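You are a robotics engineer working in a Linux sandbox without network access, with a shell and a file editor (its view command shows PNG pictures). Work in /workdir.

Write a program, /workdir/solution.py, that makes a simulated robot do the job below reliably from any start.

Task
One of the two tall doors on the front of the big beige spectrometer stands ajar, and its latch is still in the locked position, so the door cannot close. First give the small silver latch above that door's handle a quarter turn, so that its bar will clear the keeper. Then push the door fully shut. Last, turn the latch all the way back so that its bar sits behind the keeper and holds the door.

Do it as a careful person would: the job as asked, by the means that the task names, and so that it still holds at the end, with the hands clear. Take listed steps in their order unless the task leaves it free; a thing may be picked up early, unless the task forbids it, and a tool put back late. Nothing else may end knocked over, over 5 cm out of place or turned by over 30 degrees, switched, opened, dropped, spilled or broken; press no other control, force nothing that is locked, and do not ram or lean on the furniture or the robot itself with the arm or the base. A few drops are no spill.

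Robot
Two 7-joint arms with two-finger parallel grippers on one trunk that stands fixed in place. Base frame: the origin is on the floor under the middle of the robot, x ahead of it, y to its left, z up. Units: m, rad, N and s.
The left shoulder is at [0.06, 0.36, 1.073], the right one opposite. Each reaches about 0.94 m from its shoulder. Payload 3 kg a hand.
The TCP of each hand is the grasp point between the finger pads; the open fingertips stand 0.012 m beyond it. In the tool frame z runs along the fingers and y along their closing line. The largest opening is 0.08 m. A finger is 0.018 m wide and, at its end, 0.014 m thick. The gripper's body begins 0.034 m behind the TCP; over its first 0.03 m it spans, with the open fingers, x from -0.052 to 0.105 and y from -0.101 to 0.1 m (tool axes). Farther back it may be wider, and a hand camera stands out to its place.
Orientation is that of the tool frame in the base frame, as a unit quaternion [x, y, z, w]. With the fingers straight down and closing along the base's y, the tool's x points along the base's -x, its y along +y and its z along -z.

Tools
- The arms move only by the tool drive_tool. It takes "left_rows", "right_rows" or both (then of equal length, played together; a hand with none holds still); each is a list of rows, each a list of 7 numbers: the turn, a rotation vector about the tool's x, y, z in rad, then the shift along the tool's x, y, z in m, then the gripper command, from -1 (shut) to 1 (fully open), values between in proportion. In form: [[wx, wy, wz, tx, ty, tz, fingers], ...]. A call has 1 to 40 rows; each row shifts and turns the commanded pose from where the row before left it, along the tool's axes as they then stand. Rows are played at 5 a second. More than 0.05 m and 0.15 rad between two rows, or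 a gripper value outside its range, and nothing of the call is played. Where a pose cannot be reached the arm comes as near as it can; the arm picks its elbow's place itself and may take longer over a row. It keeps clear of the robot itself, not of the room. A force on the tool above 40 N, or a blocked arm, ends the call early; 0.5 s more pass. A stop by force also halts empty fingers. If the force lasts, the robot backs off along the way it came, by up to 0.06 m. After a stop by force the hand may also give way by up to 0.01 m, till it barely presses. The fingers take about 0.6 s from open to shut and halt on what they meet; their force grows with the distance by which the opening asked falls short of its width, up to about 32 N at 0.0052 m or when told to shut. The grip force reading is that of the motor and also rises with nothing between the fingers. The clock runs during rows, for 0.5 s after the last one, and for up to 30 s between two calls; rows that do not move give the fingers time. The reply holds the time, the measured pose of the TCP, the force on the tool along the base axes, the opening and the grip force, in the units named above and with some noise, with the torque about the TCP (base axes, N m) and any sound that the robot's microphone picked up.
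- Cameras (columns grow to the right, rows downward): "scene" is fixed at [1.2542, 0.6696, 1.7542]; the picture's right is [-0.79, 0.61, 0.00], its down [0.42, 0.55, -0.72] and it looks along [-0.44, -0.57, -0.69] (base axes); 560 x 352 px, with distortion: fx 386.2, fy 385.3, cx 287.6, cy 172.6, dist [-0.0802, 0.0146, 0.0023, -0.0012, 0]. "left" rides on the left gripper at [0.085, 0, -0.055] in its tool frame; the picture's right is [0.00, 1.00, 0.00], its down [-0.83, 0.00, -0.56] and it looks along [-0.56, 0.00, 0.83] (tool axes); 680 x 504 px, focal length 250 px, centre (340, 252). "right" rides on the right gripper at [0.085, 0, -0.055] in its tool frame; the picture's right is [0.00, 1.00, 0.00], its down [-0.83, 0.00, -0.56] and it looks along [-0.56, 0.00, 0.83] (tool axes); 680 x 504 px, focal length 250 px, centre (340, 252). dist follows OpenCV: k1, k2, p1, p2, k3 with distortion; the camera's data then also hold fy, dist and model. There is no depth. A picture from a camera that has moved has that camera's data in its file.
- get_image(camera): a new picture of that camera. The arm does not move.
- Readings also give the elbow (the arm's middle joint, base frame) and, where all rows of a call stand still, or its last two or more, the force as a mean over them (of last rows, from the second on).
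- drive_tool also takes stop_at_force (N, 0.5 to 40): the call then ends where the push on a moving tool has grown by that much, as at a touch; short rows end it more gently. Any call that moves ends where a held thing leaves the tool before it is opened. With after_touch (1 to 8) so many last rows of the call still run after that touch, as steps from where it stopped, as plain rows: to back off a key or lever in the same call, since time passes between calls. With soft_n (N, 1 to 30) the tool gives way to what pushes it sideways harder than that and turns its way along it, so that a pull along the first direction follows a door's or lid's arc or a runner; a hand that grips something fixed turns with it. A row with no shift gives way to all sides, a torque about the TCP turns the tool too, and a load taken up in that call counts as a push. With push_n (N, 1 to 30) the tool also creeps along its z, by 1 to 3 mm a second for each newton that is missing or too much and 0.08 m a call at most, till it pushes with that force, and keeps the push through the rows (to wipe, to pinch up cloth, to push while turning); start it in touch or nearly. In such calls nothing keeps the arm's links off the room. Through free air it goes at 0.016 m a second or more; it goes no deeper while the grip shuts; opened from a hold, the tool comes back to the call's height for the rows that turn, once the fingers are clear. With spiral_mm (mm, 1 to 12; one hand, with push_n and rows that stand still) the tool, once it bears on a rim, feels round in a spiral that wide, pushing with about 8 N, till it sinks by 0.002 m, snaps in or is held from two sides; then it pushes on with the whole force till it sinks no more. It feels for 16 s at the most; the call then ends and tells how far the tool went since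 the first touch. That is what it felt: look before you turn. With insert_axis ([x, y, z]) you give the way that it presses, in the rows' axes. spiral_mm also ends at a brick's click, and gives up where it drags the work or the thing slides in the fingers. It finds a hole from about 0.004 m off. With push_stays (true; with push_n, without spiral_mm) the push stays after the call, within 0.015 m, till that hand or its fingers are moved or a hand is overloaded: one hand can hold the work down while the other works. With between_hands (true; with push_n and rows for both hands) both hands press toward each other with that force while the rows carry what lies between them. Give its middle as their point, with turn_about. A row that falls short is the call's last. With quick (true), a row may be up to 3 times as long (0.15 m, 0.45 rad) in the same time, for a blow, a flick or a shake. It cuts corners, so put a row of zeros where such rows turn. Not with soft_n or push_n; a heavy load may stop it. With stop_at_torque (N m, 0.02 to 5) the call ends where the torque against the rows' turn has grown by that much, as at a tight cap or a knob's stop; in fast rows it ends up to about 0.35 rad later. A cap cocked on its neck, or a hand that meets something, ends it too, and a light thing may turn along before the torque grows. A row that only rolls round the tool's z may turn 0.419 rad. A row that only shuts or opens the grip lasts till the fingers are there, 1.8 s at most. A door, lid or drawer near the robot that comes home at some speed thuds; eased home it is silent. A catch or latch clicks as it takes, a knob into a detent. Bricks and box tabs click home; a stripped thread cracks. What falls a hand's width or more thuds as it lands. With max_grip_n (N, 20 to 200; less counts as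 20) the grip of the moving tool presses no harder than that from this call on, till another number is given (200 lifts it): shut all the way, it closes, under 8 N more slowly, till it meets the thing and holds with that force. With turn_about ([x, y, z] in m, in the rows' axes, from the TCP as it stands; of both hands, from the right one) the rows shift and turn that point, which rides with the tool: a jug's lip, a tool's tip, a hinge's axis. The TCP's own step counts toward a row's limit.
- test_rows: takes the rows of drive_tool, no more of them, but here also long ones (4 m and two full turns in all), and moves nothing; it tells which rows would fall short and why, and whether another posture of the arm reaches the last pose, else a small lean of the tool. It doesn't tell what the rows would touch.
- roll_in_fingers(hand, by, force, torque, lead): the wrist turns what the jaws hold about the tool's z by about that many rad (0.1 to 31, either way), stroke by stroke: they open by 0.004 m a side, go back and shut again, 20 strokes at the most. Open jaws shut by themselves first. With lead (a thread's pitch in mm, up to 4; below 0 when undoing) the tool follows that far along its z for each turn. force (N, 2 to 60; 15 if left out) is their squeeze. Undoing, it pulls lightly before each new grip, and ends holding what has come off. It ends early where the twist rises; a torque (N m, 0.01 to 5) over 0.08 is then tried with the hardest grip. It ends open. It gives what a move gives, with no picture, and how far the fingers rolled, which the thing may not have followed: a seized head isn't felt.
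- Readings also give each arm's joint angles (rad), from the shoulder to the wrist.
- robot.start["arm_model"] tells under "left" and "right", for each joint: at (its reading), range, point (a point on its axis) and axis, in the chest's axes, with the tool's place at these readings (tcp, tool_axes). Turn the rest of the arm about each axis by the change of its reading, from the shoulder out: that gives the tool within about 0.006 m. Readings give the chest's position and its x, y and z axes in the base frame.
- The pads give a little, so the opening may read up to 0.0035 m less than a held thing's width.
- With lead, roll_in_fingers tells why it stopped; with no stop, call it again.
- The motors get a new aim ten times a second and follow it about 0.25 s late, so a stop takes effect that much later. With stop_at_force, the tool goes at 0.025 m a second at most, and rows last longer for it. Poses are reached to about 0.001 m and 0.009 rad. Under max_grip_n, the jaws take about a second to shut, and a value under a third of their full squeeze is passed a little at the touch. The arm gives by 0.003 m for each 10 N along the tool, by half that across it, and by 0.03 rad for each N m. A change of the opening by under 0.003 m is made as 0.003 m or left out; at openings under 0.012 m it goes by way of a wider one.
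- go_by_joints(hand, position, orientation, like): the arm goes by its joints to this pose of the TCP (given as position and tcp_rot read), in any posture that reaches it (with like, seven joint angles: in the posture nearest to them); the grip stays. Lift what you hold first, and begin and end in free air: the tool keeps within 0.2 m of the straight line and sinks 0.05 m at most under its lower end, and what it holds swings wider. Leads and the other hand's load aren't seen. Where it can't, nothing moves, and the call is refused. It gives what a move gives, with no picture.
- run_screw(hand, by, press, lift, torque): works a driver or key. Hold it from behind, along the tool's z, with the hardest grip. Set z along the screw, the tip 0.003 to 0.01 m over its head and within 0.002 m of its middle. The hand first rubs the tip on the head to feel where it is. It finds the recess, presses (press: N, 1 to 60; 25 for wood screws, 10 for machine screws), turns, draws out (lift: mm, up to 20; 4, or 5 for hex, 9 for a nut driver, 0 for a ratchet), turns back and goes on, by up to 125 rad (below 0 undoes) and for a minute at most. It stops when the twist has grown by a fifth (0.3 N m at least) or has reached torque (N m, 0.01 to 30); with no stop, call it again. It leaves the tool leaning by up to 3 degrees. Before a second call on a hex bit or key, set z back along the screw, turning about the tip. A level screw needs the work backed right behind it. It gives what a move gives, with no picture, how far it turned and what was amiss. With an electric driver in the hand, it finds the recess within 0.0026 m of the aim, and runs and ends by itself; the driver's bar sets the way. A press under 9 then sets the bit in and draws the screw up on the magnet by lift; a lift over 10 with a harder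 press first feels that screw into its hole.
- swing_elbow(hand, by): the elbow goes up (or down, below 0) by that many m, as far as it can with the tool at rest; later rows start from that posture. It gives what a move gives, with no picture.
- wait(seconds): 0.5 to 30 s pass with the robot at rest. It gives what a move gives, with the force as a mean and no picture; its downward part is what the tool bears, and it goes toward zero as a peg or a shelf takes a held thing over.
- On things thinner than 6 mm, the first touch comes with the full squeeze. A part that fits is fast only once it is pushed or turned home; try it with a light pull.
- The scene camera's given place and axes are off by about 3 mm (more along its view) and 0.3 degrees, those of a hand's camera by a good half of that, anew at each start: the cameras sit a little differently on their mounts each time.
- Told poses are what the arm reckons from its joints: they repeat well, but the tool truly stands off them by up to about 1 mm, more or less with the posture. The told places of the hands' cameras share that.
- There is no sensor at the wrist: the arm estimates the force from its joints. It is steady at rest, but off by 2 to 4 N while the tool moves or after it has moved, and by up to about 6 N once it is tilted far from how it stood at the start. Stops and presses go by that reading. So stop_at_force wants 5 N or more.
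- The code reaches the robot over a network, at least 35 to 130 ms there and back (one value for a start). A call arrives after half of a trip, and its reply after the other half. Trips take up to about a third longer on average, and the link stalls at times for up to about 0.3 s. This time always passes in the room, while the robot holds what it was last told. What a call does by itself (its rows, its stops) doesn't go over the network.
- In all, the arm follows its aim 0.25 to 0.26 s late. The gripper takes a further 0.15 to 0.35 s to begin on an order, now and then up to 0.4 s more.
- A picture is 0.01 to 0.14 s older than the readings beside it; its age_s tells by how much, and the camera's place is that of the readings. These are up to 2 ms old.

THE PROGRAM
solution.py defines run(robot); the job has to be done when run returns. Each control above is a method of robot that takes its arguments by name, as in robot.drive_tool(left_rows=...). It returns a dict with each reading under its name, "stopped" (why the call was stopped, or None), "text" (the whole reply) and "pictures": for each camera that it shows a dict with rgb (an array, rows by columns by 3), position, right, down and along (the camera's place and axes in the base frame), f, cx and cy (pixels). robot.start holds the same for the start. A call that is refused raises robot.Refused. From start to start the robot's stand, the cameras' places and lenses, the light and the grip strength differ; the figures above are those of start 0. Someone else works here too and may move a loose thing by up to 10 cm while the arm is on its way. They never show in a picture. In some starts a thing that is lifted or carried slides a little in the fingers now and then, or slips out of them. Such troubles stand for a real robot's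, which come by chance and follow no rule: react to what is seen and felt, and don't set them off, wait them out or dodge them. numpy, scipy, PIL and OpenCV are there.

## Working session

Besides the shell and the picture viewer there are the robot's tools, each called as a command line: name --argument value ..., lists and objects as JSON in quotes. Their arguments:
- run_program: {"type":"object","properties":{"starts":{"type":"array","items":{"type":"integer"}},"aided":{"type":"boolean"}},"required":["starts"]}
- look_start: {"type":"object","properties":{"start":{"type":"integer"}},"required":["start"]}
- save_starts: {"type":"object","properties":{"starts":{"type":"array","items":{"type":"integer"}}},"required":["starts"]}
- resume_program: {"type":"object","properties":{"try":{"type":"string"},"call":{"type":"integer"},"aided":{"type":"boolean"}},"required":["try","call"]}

Start 0 reads:
clock: 0.0
left_position: [0.6558, 0.1879, 1.1314]
left_tcp_rot: [0.0, 1.0, 0.0, 0.0]
left_force: [0.0, 0.0, 0.0]
left_torque: [0.0, 0.0, 0.0]
left_gripper_width: 0.08
left_grip_force: 0.1
left_joint angles: [0.209, 0.19, 0.08, 1.669, -0.016, 1.285, 0.291]
left_elbow: [0.196, 0.3241, 1.368]
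right_position: [0.459, -0.2657, 1.1793]
right_tcp_rot: [0.001, 1.0, 0.0, -0.001]
right_force: [0.0, 0.0, 0.0]
right_torque: [0.0, 0.0, 0.0]
right_gripper_width: 0.08
right_grip_force: 0.0
right_joint angles: [0.112, -0.476, 0.098, 2.269, 0.047, 1.347, 0.19]
right_elbow: [-0.012, -0.3599, 1.3919]
chest position: [-0.0001, 0.0001, 1.0729]
chest axes: [[1.0, 0.0002, 0.0], [-0.0002, 1.0, 0.0], [0.0, 0.0, 1.0]]
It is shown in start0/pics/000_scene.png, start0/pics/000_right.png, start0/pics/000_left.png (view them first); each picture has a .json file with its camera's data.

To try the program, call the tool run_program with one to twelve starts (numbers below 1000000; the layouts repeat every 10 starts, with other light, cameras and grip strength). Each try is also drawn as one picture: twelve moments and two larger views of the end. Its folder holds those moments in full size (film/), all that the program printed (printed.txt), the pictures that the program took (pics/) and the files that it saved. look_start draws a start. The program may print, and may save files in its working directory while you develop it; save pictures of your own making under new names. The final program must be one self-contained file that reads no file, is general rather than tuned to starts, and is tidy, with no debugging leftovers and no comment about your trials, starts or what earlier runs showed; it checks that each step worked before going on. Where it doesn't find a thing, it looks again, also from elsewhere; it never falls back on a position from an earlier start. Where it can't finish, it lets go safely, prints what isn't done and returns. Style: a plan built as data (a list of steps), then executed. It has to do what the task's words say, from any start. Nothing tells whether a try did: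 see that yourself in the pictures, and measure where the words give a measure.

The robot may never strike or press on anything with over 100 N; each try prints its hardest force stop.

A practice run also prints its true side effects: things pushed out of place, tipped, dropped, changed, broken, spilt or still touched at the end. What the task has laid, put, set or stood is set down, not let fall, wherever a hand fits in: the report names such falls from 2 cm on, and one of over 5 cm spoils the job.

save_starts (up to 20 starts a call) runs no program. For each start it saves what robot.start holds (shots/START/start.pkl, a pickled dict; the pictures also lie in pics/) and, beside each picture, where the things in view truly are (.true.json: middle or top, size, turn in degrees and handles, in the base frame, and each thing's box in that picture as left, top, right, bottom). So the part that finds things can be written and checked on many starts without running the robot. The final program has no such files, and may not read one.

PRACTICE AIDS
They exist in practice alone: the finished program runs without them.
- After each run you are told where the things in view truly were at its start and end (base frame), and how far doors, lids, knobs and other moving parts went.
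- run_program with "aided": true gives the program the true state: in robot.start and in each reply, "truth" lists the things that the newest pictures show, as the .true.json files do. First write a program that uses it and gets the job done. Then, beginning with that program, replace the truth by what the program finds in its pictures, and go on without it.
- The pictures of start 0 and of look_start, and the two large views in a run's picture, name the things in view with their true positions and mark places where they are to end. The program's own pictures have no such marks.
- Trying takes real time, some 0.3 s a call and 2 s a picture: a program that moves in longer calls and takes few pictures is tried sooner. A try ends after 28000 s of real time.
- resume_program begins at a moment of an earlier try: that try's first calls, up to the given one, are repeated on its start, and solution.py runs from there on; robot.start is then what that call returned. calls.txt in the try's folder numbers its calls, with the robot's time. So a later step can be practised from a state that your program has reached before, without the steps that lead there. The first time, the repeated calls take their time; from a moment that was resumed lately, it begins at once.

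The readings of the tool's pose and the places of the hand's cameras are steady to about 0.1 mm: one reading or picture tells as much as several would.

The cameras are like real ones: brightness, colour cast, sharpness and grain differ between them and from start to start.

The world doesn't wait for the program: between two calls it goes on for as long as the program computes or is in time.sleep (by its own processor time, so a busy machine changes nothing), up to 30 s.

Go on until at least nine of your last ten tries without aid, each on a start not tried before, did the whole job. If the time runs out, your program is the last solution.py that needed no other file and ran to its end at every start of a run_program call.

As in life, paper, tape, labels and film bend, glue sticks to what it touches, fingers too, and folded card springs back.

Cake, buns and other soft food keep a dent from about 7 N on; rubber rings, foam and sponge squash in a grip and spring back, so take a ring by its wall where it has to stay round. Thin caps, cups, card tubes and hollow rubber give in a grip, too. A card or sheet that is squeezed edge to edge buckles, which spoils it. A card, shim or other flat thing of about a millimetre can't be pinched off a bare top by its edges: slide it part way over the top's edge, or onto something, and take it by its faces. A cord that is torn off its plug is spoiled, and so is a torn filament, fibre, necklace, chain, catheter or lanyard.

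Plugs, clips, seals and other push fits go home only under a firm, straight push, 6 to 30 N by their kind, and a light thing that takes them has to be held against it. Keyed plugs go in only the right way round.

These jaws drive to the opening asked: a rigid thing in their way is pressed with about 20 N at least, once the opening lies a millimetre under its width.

```bash
cd /workdir; ls -laR . | head -50; cat start0/pics/*.json
```

```text
.:
total 16
drwxr-xr-x  4 agent agent 4096 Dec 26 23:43 .
drwxr-xr-x 22 root  root  4096 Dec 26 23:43 ..
drwxr-xr-x  2 agent agent 4096 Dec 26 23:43 pics
drwxr-xr-x  3 agent agent 4096 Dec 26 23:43 start0

./pics:
total 8
drwxr-xr-x 2 agent agent 4096 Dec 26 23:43 .
drwxr-xr-x 4 agent agent 4096 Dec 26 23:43 ..

./start0:
total 12
drwxr-xr-x 3 agent agent 4096 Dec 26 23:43 .
drwxr-xr-x 4 agent agent 4096 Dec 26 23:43 ..
drwxr-xr-x 2 agent agent 4096 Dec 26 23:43 pics

./start0/pics:
total 1188
drwxr-xr-x 2 agent agent   4096 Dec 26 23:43 .
drwxr-xr-x 3 agent agent   4096 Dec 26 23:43 ..
-rw-r--r-- 1 agent agent    197 Jan  1  1970 000_left.json
-rw-r--r-- 1 agent agent 433772 Jan  1  1970 000_left.png
-rw-r--r-- 1 agent agent    196 Jan  1  1970 000_right.json
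-rw-r--r-- 1 agent agent 439155 Jan  1  1970 000_right.png
-rw-r--r-- 1 agent agent    274 Jan  1  1970 000_scene.json
-rw-r--r-- 1 agent agent 315564 Jan  1  1970 000_scene.png
{"position": [0.5713, 0.1879, 1.1868], "right": [-0.0002, 1.0, -0.0027], "down": [0.8268, 0.0017, 0.5624], "along": [0.5624, -0.0021, -0.8268], "f": 249.5, "cx": 340.0, "cy": 252.0, "age_s": 0.048}{"position": [0.3745, -0.2658, 1.2353], "right": [0.0007, 1.0, -0.002], "down": [0.8275, 0.0004, 0.5614], "along": [0.5614, -0.0021, -0.8275], "f": 249.5, "cx": 340.0, "cy": 252.0, "age_s": 0.029}{"position": [1.2542, 0.6696, 1.7542], "right": [-0.7924, 0.61, 0.0], "down": [0.4227, 0.5491, -0.721], "along": [-0.4398, -0.5713, -0.6929], "f": 386.2, "cx": 287.6, "cy": 172.6, "fy": 385.3, "dist": [-0.0802, 0.0146, 0.0023, -0.0012, 0], "model": "radial", "age_s": 0.041}
```

View /workdir/start0/pics/000_scene.png

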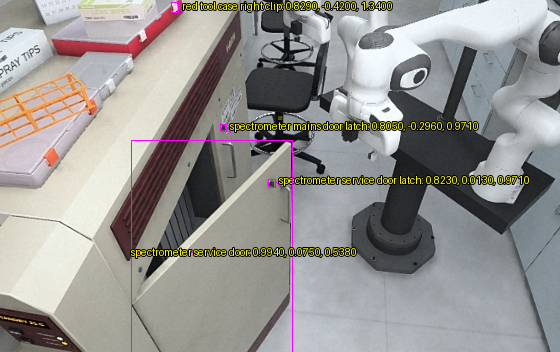

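View /workdir/start0/pics/000_left.png

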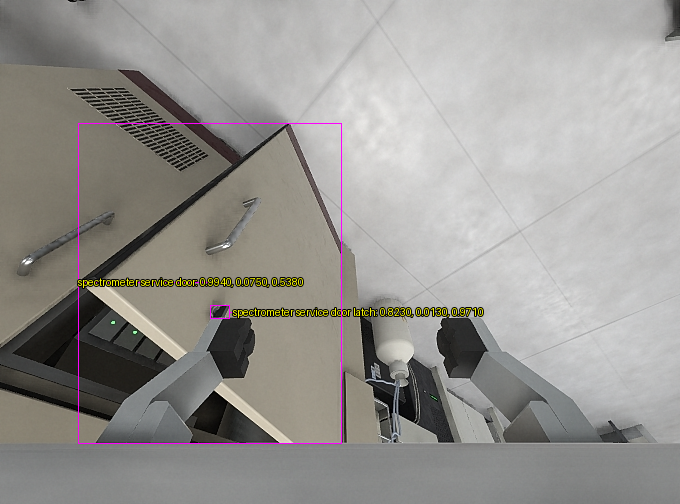

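View /workdir/start0/pics/000_right.png

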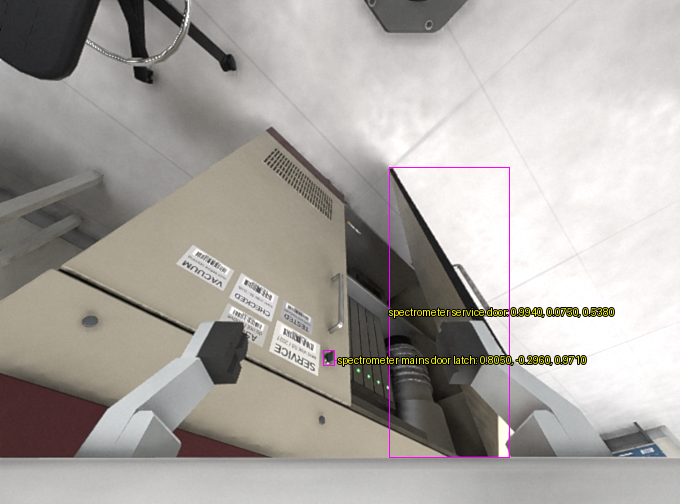

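save_starts --starts '[0,1,2,3,4,5,6,7,8,9,10,11,12,13,14,15,16,17,18,19]'

```text
shots/0: start.pkl, pics/000_scene.true.json, pics/000_right.true.json, pics/000_left.true.json
shots/1: start.pkl, pics/000_scene.true.json, pics/000_right.true.json, pics/000_left.true.json
shots/2: start.pkl, pics/000_scene.true.json, pics/000_right.true.json, pics/000_left.true.json
shots/3: start.pkl, pics/000_scene.true.json, pics/000_right.true.json, pics/000_left.true.json
shots/4: start.pkl, pics/000_scene.true.json, pics/000_right.true.json, pics/000_left.true.json
shots/5: start.pkl, pics/000_scene.true.json, pics/000_right.true.json, pics/000_left.true.json
shots/6: start.pkl, pics/000_scene.true.json, pics/000_right.true.json, pics/000_left.true.json
shots/7: start.pkl, pics/000_scene.true.json, pics/000_right.true.json, pics/000_left.true.json
shots/8: start.pkl, pics/000_scene.true.json, pics/000_right.true.json, pics/000_left.true.json
shots/9: start.pkl, pics/000_scene.true.json, pics/000_right.true.json, pics/000_left.true.json
shots/10: start.pkl, pics/000_scene.true.json, pics/000_right.true.json, pics/000_left.true.json
shots/11: start.pkl, pics/000_scene.true.json, pics/000_right.true.json, pics/000_left.true.json
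shots/12: start.pkl, pics/000_scene.true.json, pics/000_right.true.json, pics/000_left.true.json
shots/13: start.pkl, pics/000_scene.true.json, pics/000_right.true.json, pics/000_left.true.json
shots/14: start.pkl, pics/000_scene.true.json, pics/000_right.true.json, pics/000_left.true.json
shots/15: start.pkl, pics/000_scene.true.json, pics/000_right.true.json, pics/000_left.true.json
shots/16: start.pkl, pics/000_scene.true.json, pics/000_right.true.json, pics/000_left.true.json
shots/17: start.pkl, pics/000_scene.true.json, pics/000_right.true.json, pics/000_left.true.json
shots/18: start.pkl, pics/000_scene.true.json, pics/000_right.true.json, pics/000_left.true.json
shots/19: start.pkl, pics/000_scene.true.json, pics/000_right.true.json, pics/000_left.true.json
```

```bash
cd /workdir; ls shots/0/pics; for c in scene left right; do cat shots/0/pics/000_$c.true.json; echo; done; python3 -c "
import pickle
s=pickle.load(open('shots/0/start.pkl','rb'))
for k,v in s.items():
    if k=='pictures':
        for c,p in v.items():
            print(c,{a:(b if a!='rgb' else b.shape) for a,b in p.items()})
    else: print(k,repr(v))
"; nproc; free -g; python3 -V; pip list 2>/dev/null
```

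```text
000_left.json
000_left.png
000_left.true.json
000_right.json
000_right.png
000_right.true.json
000_scene.json
000_scene.png
000_scene.true.json
{"time_s": 0.0, "things": [{"name": "spectrometer service door latch", "centre": [0.823, 0.013, 0.971], "handles": [[0.816, 0.032, 0.965]], "moves": "turns", "axis": [-0.34, 0.94, 0.0], "pivot": [0.82, 0.022, 0.965], "now": 0.0, "shut_open": [0.0, 90.0], "box": [268, 179, 275, 187]}, {"name": "spectrometer service door", "centre": [0.994, 0.075, 0.538], "handles": [[0.753, 0.031, 0.82]], "moves": "turns", "axis": [0.0, 0.0, -1.0], "pivot": [1.276, 0.189, 0.0], "now": 25.0, "shut_open": [0.0, 80.0], "box": [131, 140, 292, 361]}, {"name": "spectrometer mains door latch", "centre": [0.805, -0.296, 0.971], "handles": [[0.791, -0.282, 0.965]], "moves": "turns", "axis": [-0.71, 0.71, 0.0], "pivot": [0.799, -0.29, 0.965], "now": 0.0, "shut_open": [0.0, 90.0], "box": [220, 124, 226, 131]}, {"name": "red tool case right clip", "centre": [0.829, -0.42, 1.34], "handles": [[0.829, -0.419, 1.334]], "moves": "turns", "axis": [0.75, 0.66, 0.0], "pivot": [0.832, -0.423, 1.349], "now": -0.0, "shut_open": [0.0, 80.0], "box": [171, 2, 178, 12]}]}
{"time_s": 0.0, "things": [{"name": "spectrometer service door latch", "centre": [0.823, 0.013, 0.971], "handles": [[0.816, 0.032, 0.965]], "moves": "turns", "axis": [-0.34, 0.94, 0.0], "pivot": [0.82, 0.022, 0.965], "now": 0.0, "shut_open": [0.0, 90.0], "box": [210, 305, 229, 318]}, {"name": "spectrometer service door", "centre": [0.994, 0.075, 0.538], "handles": [[0.753, 0.031, 0.82]], "moves": "turns", "axis": [0.0, 0.0, -1.0], "pivot": [1.276, 0.189, 0.0], "now": 25.0, "shut_open": [0.0, 80.0], "box": [78, 123, 341, 443]}, {"name": "spectrometer mains door latch", "centre": [0.805, -0.296, 0.971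], "handles": [[0.791, -0.282, 0.965]], "moves": "turns", "axis": [-0.71, 0.71, 0.0], "pivot": [0.799, -0.29, 0.965], "now": 0.0, "shut_open": [0.0, 90.0]}, {"name": "red tool case right clip", "centre": [0.829, -0.42, 1.34], "handles": [[0.829, -0.419, 1.334]], "moves": "turns", "axis": [0.75, 0.66, 0.0], "pivot": [0.832, -0.423, 1.349], "now": -0.0, "shut_open": [0.0, 80.0]}]}
{"time_s": 0.0, "things": [{"name": "spectrometer service door latch", "centre": [0.823, 0.013, 0.971], "handles": [[0.816, 0.032, 0.965]], "moves": "turns", "axis": [-0.34, 0.94, 0.0], "pivot": [0.82, 0.022, 0.965], "now": 0.0, "shut_open": [0.0, 90.0]}, {"name": "spectrometer service door", "centre": [0.994, 0.075, 0.538], "handles": [[0.753, 0.031, 0.82]], "moves": "turns", "axis": [0.0, 0.0, -1.0], "pivot": [1.276, 0.189, 0.0], "now": 25.0, "shut_open": [0.0, 80.0], "box": [389, 167, 509, 457]}, {"name": "spectrometer mains door latch", "centre": [0.805, -0.296, 0.971], "handles": [[0.791, -0.282, 0.965]], "moves": "turns", "axis": [-0.71, 0.71, 0.0], "pivot": [0.799, -0.29, 0.965], "now": 0.0, "shut_open": [0.0, 90.0], "box": [323, 350, 334, 365]}, {"name": "red tool case right clip", "centre": [0.829, -0.42, 1.34], "handles": [[0.829, -0.419, 1.334]], "moves": "turns", "axis": [0.75, 0.66, 0.0], "pivot": [0.832, -0.423, 1.349], "now": -0.0, "shut_open": [0.0, 80.0]}]}
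stopped None
text 'clock: 0.0\nleft_position: [0.6558, 0.1879, 1.1314]\nleft_tcp_rot: [0.0, 1.0, 0.0, 0.0]\nleft_force: [0.0, 0.0, 0.0]\nleft_torque: [0.0, 0.0, 0.0]\nleft_gripper_width: 0.08\nleft_grip_force: 0.1\nleft_joint angles: [0.209, 0.19, 0.08, 1.669, -0.016, 1.285, 0.291]\nleft_elbow: [0.196, 0.3241, 1.368]\nright_position: [0.459, -0.2657, 1.1793]\nright_tcp_rot: [0.001, 1.0, 0.0, -0.001]\nright_force: [0.0, 0.0, 0.0]\nright_torque: [0.0, 0.0, 0.0]\nright_gripper_width: 0.08\nright_grip_force: 0.0\nright_joint angles: [0.112, -0.476, 0.098, 2.269, 0.047, 1.347, 0.19]\nright_elbow: [-0.012, -0.3599, 1.3919]\nchest position: [-0.0001, 0.0001, 1.0729]\nchest axes: [[1.0, 0.0002, 0.0], [-0.0002, 1.0, 0.0], [0.0, 0.0, 1.0]]'
clock 0.0
left_position [0.6558, 0.1879, 1.1314]
left_tcp_rot [0.0, 1.0, 0.0, 0.0]
left_force [0.0, 0.0, 0.0]
left_torque [0.0, 0.0, 0.0]
left_gripper_width 0.08
left_grip_force 0.1
left_joint angles [0.209, 0.19, 0.08, 1.669, -0.016, 1.285, 0.291]
left_elbow [0.196, 0.3241, 1.368]
right_position [0.459, -0.2657, 1.1793]
right_tcp_rot [0.001, 1.0, 0.0, -0.001]
right_force [0.0, 0.0, 0.0]
right_torque [0.0, 0.0, 0.0]
right_gripper_width 0.08
right_grip_force 0.0
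right_joint angles [0.112, -0.476, 0.098, 2.269, 0.047, 1.347, 0.19]
right_elbow [-0.012, -0.3599, 1.3919]
chest position [-0.0001, 0.0001, 1.0729]
chest axes [[1.0, 0.0002, 0.0], [-0.0002, 1.0, 0.0], [0.0, 0.0, 1.0]]
scene {'position': array([1.2542, 0.6696, 1.7542]), 'right': array([-0.7924,  0.61  ,  0.    ]), 'down': array([ 0.4227,  0.5491, -0.721 ]), 'along': array([-0.4398, -0.5713, -0.6929]), 'f': 386.2, 'cx': 287.6, 'cy': 172.6, 'fy': 385.3, 'dist': array([-0.0802,  0.0146,  0.0023, -0.0012,  0.    ]), 'model': 'radial', 'age_s': 0.041, 'rgb': (352, 560, 3)}
right {'position': array([ 0.3745, -0.2658,  1.2353]), 'right': array([ 7.e-04,  1.e+00, -2.e-03]), 'down': array([8.275e-01, 4.000e-04, 5.614e-01]), 'along': array([ 0.5614, -0.0021, -0.8275]), 'f': 249.5, 'cx': 340.0, 'cy': 252.0, 'age_s': 0.029, 'rgb': (504, 680, 3)}
left {'position': array([0.5713, 0.1879, 1.1868]), 'right': array([-2.0e-04,  1.0e+00, -2.7e-03]), 'down': array([0.8268, 0.0017, 0.5624]), 'along': array([ 0.5624, -0.0021, -0.8268]), 'f': 249.5, 'cx': 340.0, 'cy': 252.0, 'age_s': 0.048, 'rgb': (504, 680, 3)}
arm_model {'left': {'at': [0.20926, 0.18954, 0.07941, 1.66853, -0.01571, 1.28386, 0.29164], 'range': [[-2.86234, 2.86234], [-1.72788, 1.72788], [-2.86234, 2.86234], [0.10472, 3.03687], [-2.86234, 2.86234], [-0.57596, 3.12414], [-3.64774, 2.07694]], 'point': [[0.06, 0.36, 0.0], [0.06, 0.36, 0.0], [0.1183, 0.3476, 0.3103], [0.1959, 0.3244, 0.2948], [0.5714, 0.213, 0.2654], [0.5714, 0.213, 0.2654], [0.6557, 0.1877, 0.1584]], 'axis': [[0.0, 0.0, -1.0], [0.2078, 0.9782, 0.0], [-0.1843, 0.0392, -0.9821], [0.2834, 0.9589, -0.015], [-0.9187, 0.2759, 0.2827], [0.2877, 0.9577, 0.0001], [-0.0003, 0.0, 1.0]], 'slides': [False, False, False, False, False, False, False], 'tcp': [0.6557, 0.1877, 0.0584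], 'tool_axes': [[-1.0, 0.0001, -0.0003], [0.0001, 1.0, 0.0], [0.0003, 0.0, -1.0]]}, 'right': {'at': [0.1124, -0.4756, 0.09826, 2.26928, 0.0466, 1.34722, 0.19059], 'range': [[-2.86234, 2.86234], [-1.72788, 1.72788], [-2.86234, 2.86234], [0.10472, 3.03687], [-2.86234, 2.86234], [-0.57596, 3.12414], [-3.64774, 2.07694]], 'point': [[0.06, -0.36, 0.0], [0.06, -0.36, 0.0], [-0.0838, -0.3762, 0.2809], [-0.0122, -0.36, 0.3185], [0.3728, -0.2822, 0.3134], [0.3728, -0.2822, 0.3134], [0.4591, -0.2656, 0.2063]], 'axis': [[0.0, 0.0, 1.0], [-0.1122, 0.9937, 0.0], [-0.455, -0.0514, 0.889], [-0.1984, 0.9791, -0.045], [0.9574, 0.1838, -0.2226], [-0.1884, 0.9821, 0.0005], [-0.0011, 0.0003, -1.0]], 'slides': [False, False, False, False, False, False, False], 'tcp': [0.459, -0.2656, 0.1063], 'tool_axes': [[-1.0, 0.0011, 0.0011], [0.0011, 1.0, 0.0003], [-0.0011, 0.0003, -1.0]]}}
2
               total        used        free      shared  buff/cache   available
Mem:               3           0           3           0           0           3
Swap:              0           0           0
Python 3.13.15
```

```bash
cd /workdir; cat > tab.py <<'E'
import pickle,json,numpy as np
from PIL import Image
for i in range(20):
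    s=pickle.load(open(f'shots/{i}/start.pkl','rb'))
    T={}
    for c in ['scene','left','right']:
        for t in json.load(open(f'shots/{i}/pics/000_{c}.true.json'))['things']: T[t['name']]=t
    print(i,'L',s['left_position'],s['left_tcp_rot'],'R',s['right_position'],'chest',s['chest position'],'cam',s['pictures']['scene']['position'],s['pictures']['scene']['along'])
    for n,t in T.items():
        if 'spectrometer' in n: print('    ',n,{k:v for k,v in t.items() if k not in('name','box','moves')})
for c in ['scene','left','right']:
    ims=[pickle.load(open(f'shots/{i}/start.pkl','rb'))['pictures'][c]['rgb'] for i in range(12)]
    Image.fromarray(np.vstack([np.hstack(ims[r*3:r*3+3]) for r in range(4)])).save(f'm_{c}.png')
E
python3 tab.py
```

```text
0 L [0.6558, 0.1879, 1.1314] [0.0, 1.0, 0.0, 0.0] R [0.459, -0.2657, 1.1793] chest [-0.0001, 0.0001, 1.0729] cam [1.2542 0.6696 1.7542] [-0.4398 -0.5713 -0.6929]
     spectrometer service door latch {'centre': [0.823, 0.013, 0.971], 'handles': [[0.816, 0.032, 0.965]], 'axis': [-0.34, 0.94, 0.0], 'pivot': [0.82, 0.022, 0.965], 'now': 0.0, 'shut_open': [0.0, 90.0]}
     spectrometer service door {'centre': [0.994, 0.075, 0.538], 'handles': [[0.753, 0.031, 0.82]], 'axis': [0.0, 0.0, -1.0], 'pivot': [1.276, 0.189, 0.0], 'now': 25.0, 'shut_open': [0.0, 80.0]}
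     spectrometer mains door latch {'centre': [0.805, -0.296, 0.971], 'handles': [[0.791, -0.282, 0.965]], 'axis': [-0.71, 0.71, 0.0], 'pivot': [0.799, -0.29, 0.965], 'now': 0.0, 'shut_open': [0.0, 90.0]}
1 L [0.5303, 0.2394, 1.2049] [0.0, 1.0, 0.0, 0.0] R [0.4595, -0.1558, 1.1762] chest [0.0001, 0.0, 1.0731] cam [0.9593 0.7706 1.8454] [-0.2701 -0.5948 -0.7571]
     spectrometer service door latch {'centre': [0.752, 0.084, 0.971], 'handles': [[0.746, 0.103, 0.965]], 'axis': [-0.34, 0.94, 0.0], 'pivot': [0.749, 0.092, 0.965], 'now': 0.0, 'shut_open': [0.0, 90.0]}
     spectrometer service door {'centre': [0.923, 0.145, 0.538], 'handles': [[0.682, 0.102, 0.82]], 'axis': [0.0, 0.0, -1.0], 'pivot': [1.206, 0.26, 0.0], 'now': 25.0, 'shut_open': [0.0, 80.0]}
     spectrometer mains door latch {'centre': [0.735, -0.226, 0.971], 'handles': [[0.721, -0.211, 0.965]], 'axis': [-0.71, 0.71, 0.0], 'pivot': [0.728, -0.219, 0.965], 'now': 0.0, 'shut_open': [0.0, 90.0]}
2 L [0.4779, 0.2341, 1.1333] [-0.001, 1.0, -0.001, -0.001] R [0.5863, -0.2063, 1.1317] chest [-0.0, -0.0001, 1.073] cam [1.1732 0.8404 1.709 ] [-0.4155 -0.6164 -0.6689]
     spectrometer service door latch {'centre': [0.788, 0.049, 0.971], 'handles': [[0.781, 0.067, 0.965]], 'axis': [-0.34, 0.94, 0.0], 'pivot': [0.785, 0.057, 0.965], 'now': 0.0, 'shut_open': [0.0, 90.0]}
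     spectrometer service door {'centre': [0.958, 0.11, 0.538], 'handles': [[0.717, 0.067, 0.82]], 'axis': [0.0, 0.0, -1.0], 'pivot': [1.241, 0.224, 0.0], 'now': 25.0, 'shut_open': [0.0, 80.0]}
     spectrometer mains door latch {'centre': [0.77, -0.261, 0.971], 'handles': [[0.756, -0.247, 0.965]], 'axis': [-0.71, 0.71, 0.0], 'pivot': [0.764, -0.254, 0.965], 'now': 0.0, 'shut_open': [0.0, 90.0]}
3 L [0.6636, 0.2048, 1.1425] [0.0, 1.0, 0.0, 0.0] R [0.5854, -0.2405, 1.1308] chest [0.0001, 0.0, 1.0731] cam [1.1029 0.6527 1.8479] [-0.3085 -0.5506 -0.7756]
     spectrometer service door latch {'centre': [0.823, 0.013, 0.971], 'handles': [[0.816, 0.032, 0.965]], 'axis': [-0.34, 0.94, 0.0], 'pivot': [0.82, 0.022, 0.965], 'now': 0.0, 'shut_open': [0.0, 90.0]}
     spectrometer service door {'centre': [0.994, 0.075, 0.538], 'handles': [[0.753, 0.031, 0.82]], 'axis': [0.0, 0.0, -1.0], 'pivot': [1.276, 0.189, 0.0], 'now': 25.0, 'shut_open': [0.0, 80.0]}
     spectrometer mains door latch {'centre': [0.805, -0.296, 0.971], 'handles': [[0.791, -0.282, 0.965]], 'axis': [-0.71, 0.71, 0.0], 'pivot': [0.799, -0.29, 0.965], 'now': 0.0, 'shut_open': [0.0, 90.0]}
4 L [0.4757, 0.2664, 1.1023] [0.001, 1.0, 0.0, 0.001] R [0.454, -0.1703, 1.1128] chest [0.0, -0.0001, 1.073] cam [1.1223 0.857  1.7182] [-0.3986 -0.6173 -0.6783]
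     spectrometer service door latch {'centre': [0.752, 0.084, 0.971], 'handles': [[0.745, 0.103, 0.965]], 'axis': [-0.34, 0.94, 0.0], 'pivot': [0.749, 0.092, 0.965], 'now': 0.0, 'shut_open': [0.0, 90.0]}
     spectrometer service door {'centre': [0.923, 0.145, 0.538], 'handles': [[0.682, 0.102, 0.82]], 'axis': [0.0, 0.0, -1.0], 'pivot': [1.206, 0.26, 0.0], 'now': 25.0, 'shut_open': [0.0, 80.0]}
     spectrometer mains door latch {'centre': [0.735, -0.225, 0.971], 'handles': [[0.721, -0.211, 0.965]], 'axis': [-0.71, 0.71, 0.0], 'pivot': [0.728, -0.219, 0.965], 'now': 0.0, 'shut_open': [0.0, 90.0]}
5 L [0.3748, 0.526, 1.1048] [0.0, 1.0, -0.002, 0.0] R [0.4072, 0.0541, 1.1088] chest [0.0, 0.0001, 1.0731] cam [-0.0677  1.5024  2.0236] [ 0.2848 -0.629  -0.7234]
     spectrometer service door latch {'centre': [0.473, 0.541, 0.971], 'handles': [[0.455, 0.55, 0.965]], 'axis': [-0.91, 0.42, 0.0], 'pivot': [0.465, 0.545, 0.965], 'now': 0.0, 'shut_open': [0.0, 90.0]}
     spectrometer service door {'centre': [0.55, 0.705, 0.538], 'handles': [[0.41, 0.504, 0.82]], 'axis': [0.0, 0.0, -1.0], 'pivot': [0.669, 0.986, 0.0], 'now': 25.0, 'shut_open': [0.0, 80.0]}
     spectrometer mains door latch {'centre': [0.679, 0.31, 0.971], 'handles': [[0.659, 0.31, 0.965]], 'axis': [-1.0, 0.0, 0.0], 'pivot': [0.67, 0.31, 0.965], 'now': 0.0, 'shut_open': [0.0, 90.0]}
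6 L [0.6257, 0.1583, 1.1038] [0.0, 1.0, 0.0, 0.0] R [0.6515, -0.2446, 1.106] chest [-0.0, -0.0, 1.0729] cam [1.1839 0.9365 2.127 ] [-0.2756 -0.5821 -0.765 ]
     spectrometer service door latch {'centre': [0.823, 0.013, 0.971], 'handles': [[0.816, 0.032, 0.965]], 'axis': [-0.34, 0.94, 0.0], 'pivot': [0.82, 0.022, 0.965], 'now': 0.0, 'shut_open': [0.0, 90.0]}
     spectrometer service door {'centre': [0.994, 0.074, 0.538], 'handles': [[0.753, 0.031, 0.82]], 'axis': [0.0, 0.0, -1.0], 'pivot': [1.276, 0.189, 0.0], 'now': 25.0, 'shut_open': [0.0, 80.0]}
     spectrometer mains door latch {'centre': [0.805, -0.296, 0.971], 'handles': [[0.791, -0.282, 0.965]], 'axis': [-0.71, 0.71, 0.0], 'pivot': [0.799, -0.29, 0.965], 'now': 0.0, 'shut_open': [0.0, 90.0]}
7 L [0.4553, 0.2638, 1.1778] [0.0, 1.0, 0.0, 0.0] R [0.5636, -0.1977, 1.1434] chest [-0.0, -0.0002, 1.0732] cam [-0.0824  0.0277  1.5271] [ 0.7445  0.253  -0.6178]
     spectrometer service door latch {'centre': [0.752, 0.084, 0.971], 'handles': [[0.745, 0.103, 0.965]], 'axis': [-0.34, 0.94, 0.0], 'pivot': [0.749, 0.092, 0.965], 'now': 0.0, 'shut_open': [0.0, 90.0]}
     spectrometer service door {'centre': [0.923, 0.145, 0.538], 'handles': [[0.682, 0.102, 0.82]], 'axis': [0.0, 0.0, -1.0], 'pivot': [1.206, 0.26, 0.0], 'now': 25.0, 'shut_open': [0.0, 80.0]}
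     spectrometer mains door latch {'centre': [0.735, -0.225, 0.971], 'handles': [[0.721, -0.211, 0.965]], 'axis': [-0.71, 0.71, 0.0], 'pivot': [0.728, -0.219, 0.965], 'now': 0.0, 'shut_open': [0.0, 90.0]}
8 L [0.4936, 0.2578, 1.1473] [0.0, 1.0, 0.0, 0.0] R [0.4873, -0.1689, 1.187] chest [-0.0001, -0.0001, 1.073] cam [0.9336 0.5108 1.5642] [-0.401  -0.5352 -0.7435]
     spectrometer service door latch {'centre': [0.717, 0.048, 0.971], 'handles': [[0.71, 0.067, 0.965]], 'axis': [-0.34, 0.94, 0.0], 'pivot': [0.714, 0.057, 0.965], 'now': 0.0, 'shut_open': [0.0, 90.0]}
     spectrometer service door {'centre': [0.888, 0.11, 0.538], 'handles': [[0.647, 0.067, 0.82]], 'axis': [0.0, 0.0, -1.0], 'pivot': [1.17, 0.224, 0.0], 'now': 25.0, 'shut_open': [0.0, 80.0]}
     spectrometer mains door latch {'centre': [0.699, -0.261, 0.971], 'handles': [[0.685, -0.247, 0.965]], 'axis': [-0.71, 0.71, 0.0], 'pivot': [0.693, -0.255, 0.965], 'now': 0.0, 'shut_open': [0.0, 90.0]}
9 L [0.4968, 0.1765, 1.1895] [0.0, 1.0, 0.0, 0.0] R [0.5903, -0.3011, 1.1509] chest [0.0, -0.0001, 1.073] cam [1.0278 0.4898 1.5691] [-0.406  -0.5308 -0.7439]
     spectrometer service door latch {'centre': [0.823, 0.013, 0.971], 'handles': [[0.816, 0.032, 0.965]], 'axis': [-0.34, 0.94, 0.0], 'pivot': [0.82, 0.022, 0.965], 'now': 0.0, 'shut_open': [0.0, 90.0]}
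     spectrometer service door {'centre': [0.994, 0.075, 0.538], 'handles': [[0.753, 0.031, 0.82]], 'axis': [0.0, 0.0, -1.0], 'pivot': [1.276, 0.189, 0.0], 'now': 25.0, 'shut_open': [0.0, 80.0]}
     spectrometer mains door latch {'centre': [0.805, -0.296, 0.971], 'handles': [[0.791, -0.282, 0.965]], 'axis': [-0.71, 0.71, 0.0], 'pivot': [0.799, -0.29, 0.965], 'now': 0.0, 'shut_open': [0.0, 90.0]}
10 L [0.6106, 0.2574, 1.1452] [0.0, 1.0, 0.0, 0.0] R [0.5749, -0.2811, 1.1218] chest [0.0, -0.0001, 1.0731] cam [1.0674 0.5269 1.5113] [-0.4274 -0.5649 -0.7059]
     spectrometer service door latch {'centre': [0.823, 0.013, 0.971], 'handles': [[0.816, 0.032, 0.965]], 'axis': [-0.34, 0.94, 0.0], 'pivot': [0.82, 0.022, 0.965], 'now': 0.0, 'shut_open': [0.0, 90.0]}
     spectrometer service door {'centre': [0.994, 0.074, 0.538], 'handles': [[0.753, 0.031, 0.82]], 'axis': [0.0, 0.0, -1.0], 'pivot': [1.276, 0.189, 0.0], 'now': 25.0, 'shut_open': [0.0, 80.0]}
     spectrometer mains door latch {'centre': [0.805, -0.296, 0.971], 'handles': [[0.791, -0.282, 0.965]], 'axis': [-0.71, 0.71, 0.0], 'pivot': [0.799, -0.29, 0.965], 'now': 0.0, 'shut_open': [0.0, 90.0]}
11 L [0.5015, 0.2066, 1.1909] [0.0, 1.0, 0.0, 0.0] R [0.4415, -0.2009, 1.1208] chest [-0.0, 0.0001, 1.0729] cam [1.4213 1.0784 1.8949] [-0.4708 -0.6176 -0.63  ]
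     spectrometer service door latch {'centre': [0.752, 0.084, 0.971], 'handles': [[0.746, 0.103, 0.965]], 'axis': [-0.34, 0.94, 0.0], 'pivot': [0.749, 0.092, 0.965], 'now': 0.0, 'shut_open': [0.0, 90.0]}
     spectrometer service door {'centre': [0.923, 0.145, 0.538], 'handles': [[0.682, 0.102, 0.82]], 'axis': [0.0, 0.0, -1.0], 'pivot': [1.206, 0.26, 0.0], 'now': 25.0, 'shut_open': [0.0, 80.0]}
     spectrometer mains door latch {'centre': [0.735, -0.226, 0.971], 'handles': [[0.721, -0.211, 0.965]], 'axis': [-0.71, 0.71, 0.0], 'pivot': [0.728, -0.219, 0.965], 'now': 0.0, 'shut_open': [0.0, 90.0]}
12 L [0.6598, 0.2128, 1.1339] [0.0, 1.0, 0.0, 0.0] R [0.6196, -0.2205, 1.1949] chest [-0.0001, -0.0, 1.0729] cam [1.3339 0.6821 1.7042] [-0.509  -0.5432 -0.6677]
     spectrometer service door latch {'centre': [0.788, 0.048, 0.971], 'handles': [[0.781, 0.067, 0.965]], 'axis': [-0.34, 0.94, 0.0], 'pivot': [0.785, 0.057, 0.965], 'now': 0.0, 'shut_open': [0.0, 90.0]}
     spectrometer service door {'centre': [0.958, 0.11, 0.538], 'handles': [[0.717, 0.067, 0.82]], 'axis': [0.0, 0.0, -1.0], 'pivot': [1.241, 0.224, 0.0], 'now': 25.0, 'shut_open': [0.0, 80.0]}
     spectrometer mains door latch {'centre': [0.77, -0.261, 0.971], 'handles': [[0.756, -0.247, 0.965]], 'axis': [-0.71, 0.71, 0.0], 'pivot': [0.764, -0.255, 0.965], 'now': 0.0, 'shut_open': [0.0, 90.0]}
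13 L [0.5979, 0.2578, 1.102] [0.0, 1.0, -0.001, 0.001] R [0.4677, -0.2283, 1.1183] chest [-0.0001, -0.0, 1.073] cam [1.0282 0.5105 1.5477] [-0.3891 -0.5574 -0.7334]
     spectrometer service door latch {'centre': [0.823, 0.013, 0.971], 'handles': [[0.816, 0.032, 0.965]], 'axis': [-0.34, 0.94, 0.0], 'pivot': [0.82, 0.022, 0.965], 'now': 0.0, 'shut_open': [0.0, 90.0]}
     spectrometer service door {'centre': [0.994, 0.074, 0.538], 'handles': [[0.753, 0.031, 0.82]], 'axis': [0.0, 0.0, -1.0], 'pivot': [1.276, 0.189, 0.0], 'now': 25.0, 'shut_open': [0.0, 80.0]}
     spectrometer mains door latch {'centre': [0.805, -0.296, 0.971], 'handles': [[0.791, -0.282, 0.965]], 'axis': [-0.71, 0.71, 0.0], 'pivot': [0.799, -0.29, 0.965], 'now': 0.0, 'shut_open': [0.0, 90.0]}
14 L [0.4819, 0.2391, 1.14] [0.001, 1.0, 0.0, 0.0] R [0.4392, -0.2058, 1.0998] chest [-0.0001, 0.0002, 1.0729] cam [0.8265 0.5862 1.5869] [-0.2478 -0.5969 -0.7631]
     spectrometer service door latch {'centre': [0.752, 0.084, 0.971], 'handles': [[0.746, 0.103, 0.965]], 'axis': [-0.34, 0.94, 0.0], 'pivot': [0.749, 0.092, 0.965], 'now': 0.0, 'shut_open': [0.0, 90.0]}
     spectrometer service door {'centre': [0.923, 0.145, 0.538], 'handles': [[0.682, 0.102, 0.82]], 'axis': [0.0, 0.0, -1.0], 'pivot': [1.206, 0.26, 0.0], 'now': 25.0, 'shut_open': [0.0, 80.0]}
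     spectrometer mains door latch {'centre': [0.735, -0.226, 0.971], 'handles': [[0.721, -0.211, 0.965]], 'axis': [-0.71, 0.71, 0.0], 'pivot': [0.728, -0.219, 0.965], 'now': 0.0, 'shut_open': [0.0, 90.0]}
15 L [0.3768, 0.5709, 1.0965] [0.001, 1.0, 0.0, 0.0] R [0.5899, 0.0107, 1.1749] chest [0.0002, 0.0001, 1.073] cam [-0.3507  0.5468  1.8896] [ 0.6697 -0.1657 -0.7239]
     spectrometer service door latch {'centre': [0.473, 0.541, 0.971], 'handles': [[0.455, 0.55, 0.965]], 'axis': [-0.91, 0.42, 0.0], 'pivot': [0.465, 0.545, 0.965], 'now': 0.0, 'shut_open': [0.0, 90.0]}
     spectrometer service door {'centre': [0.55, 0.705, 0.538], 'handles': [[0.41, 0.504, 0.82]], 'axis': [0.0, 0.0, -1.0], 'pivot': [0.669, 0.986, 0.0], 'now': 25.0, 'shut_open': [0.0, 80.0]}
     spectrometer mains door latch {'centre': [0.679, 0.31, 0.971], 'handles': [[0.659, 0.31, 0.965]], 'axis': [-1.0, 0.0, 0.0], 'pivot': [0.67, 0.31, 0.965], 'now': 0.0, 'shut_open': [0.0, 90.0]}
16 L [0.5449, 0.1699, 1.1719] [0.0, 1.0, 0.0, 0.0] R [0.6173, -0.2717, 1.1451] chest [0.0001, -0.0001, 1.073] cam [1.1511 0.8968 2.1871] [-0.2832 -0.5537 -0.7831]
     spectrometer service door latch {'centre': [0.823, 0.013, 0.971], 'handles': [[0.816, 0.032, 0.965]], 'axis': [-0.34, 0.94, 0.0], 'pivot': [0.82, 0.022, 0.965], 'now': 0.0, 'shut_open': [0.0, 90.0]}
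     spectrometer service door {'centre': [0.994, 0.075, 0.538], 'handles': [[0.753, 0.031, 0.82]], 'axis': [0.0, 0.0, -1.0], 'pivot': [1.276, 0.189, 0.0], 'now': 25.0, 'shut_open': [0.0, 80.0]}
     spectrometer mains door latch {'centre': [0.805, -0.296, 0.971], 'handles': [[0.791, -0.282, 0.965]], 'axis': [-0.71, 0.71, 0.0], 'pivot': [0.799, -0.29, 0.965], 'now': 0.0, 'shut_open': [0.0, 90.0]}
17 L [0.6403, 0.2324, 1.1813] [0.0, 1.0, -0.001, -0.001] R [0.5158, -0.1599, 1.1205] chest [0.0001, -0.0001, 1.073] cam [0.9132 0.8486 1.7812] [-0.2159 -0.6217 -0.753 ]
     spectrometer service door latch {'centre': [0.752, 0.084, 0.971], 'handles': [[0.746, 0.103, 0.965]], 'axis': [-0.34, 0.94, 0.0], 'pivot': [0.749, 0.092, 0.965], 'now': 0.0, 'shut_open': [0.0, 90.0]}
     spectrometer service door {'centre': [0.923, 0.145, 0.538], 'handles': [[0.682, 0.102, 0.82]], 'axis': [0.0, 0.0, -1.0], 'pivot': [1.206, 0.26, 0.0], 'now': 25.0, 'shut_open': [0.0, 80.0]}
     spectrometer mains door latch {'centre': [0.735, -0.226, 0.971], 'handles': [[0.721, -0.211, 0.965]], 'axis': [-0.71, 0.71, 0.0], 'pivot': [0.728, -0.219, 0.965], 'now': 0.0, 'shut_open': [0.0, 90.0]}
18 L [0.5936, 0.296, 1.1756] [0.001, 1.0, 0.0, 0.0] R [0.5508, -0.2232, 1.1639] chest [-0.0001, 0.0, 1.0729] cam [0.8232 0.5638 1.5526] [-0.2439 -0.6404 -0.7283]
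     spectrometer service door latch {'centre': [0.717, 0.048, 0.971], 'handles': [[0.71, 0.067, 0.965]], 'axis': [-0.34, 0.94, 0.0], 'pivot': [0.714, 0.057, 0.965], 'now': 0.0, 'shut_open': [0.0, 90.0]}
     spectrometer service door {'centre': [0.888, 0.11, 0.538], 'handles': [[0.647, 0.067, 0.82]], 'axis': [0.0, 0.0, -1.0], 'pivot': [1.17, 0.224, 0.0], 'now': 25.0, 'shut_open': [0.0, 80.0]}
     spectrometer mains door latch {'centre': [0.699, -0.261, 0.971], 'handles': [[0.685, -0.247, 0.965]], 'axis': [-0.71, 0.71, 0.0], 'pivot': [0.693, -0.255, 0.965], 'now': 0.0, 'shut_open': [0.0, 90.0]}
19 L [0.578, 0.2698, 1.1401] [-0.001, 1.0, 0.0, -0.001] R [0.5015, -0.2404, 1.1819] chest [0.0, 0.0, 1.073] cam [2.3433 1.7322 2.2482] [-0.601  -0.6215 -0.5026]
     spectrometer service door latch {'centre': [0.823, 0.013, 0.971], 'handles': [[0.816, 0.032, 0.965]], 'axis': [-0.34, 0.94, 0.0], 'pivot': [0.82, 0.022, 0.965], 'now': 0.0, 'shut_open': [0.0, 90.0]}
     spectrometer service door {'centre': [0.994, 0.075, 0.538], 'handles': [[0.753, 0.031, 0.82]], 'axis': [0.0, 0.0, -1.0], 'pivot': [1.276, 0.189, 0.0], 'now': 25.0, 'shut_open': [0.0, 80.0]}
     spectrometer mains door latch {'centre': [0.805, -0.296, 0.971], 'handles': [[0.791, -0.282, 0.965]], 'axis': [-0.71, 0.71, 0.0], 'pivot': [0.799, -0.29, 0.965], 'now': 0.0, 'shut_open': [0.0, 90.0]}
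```

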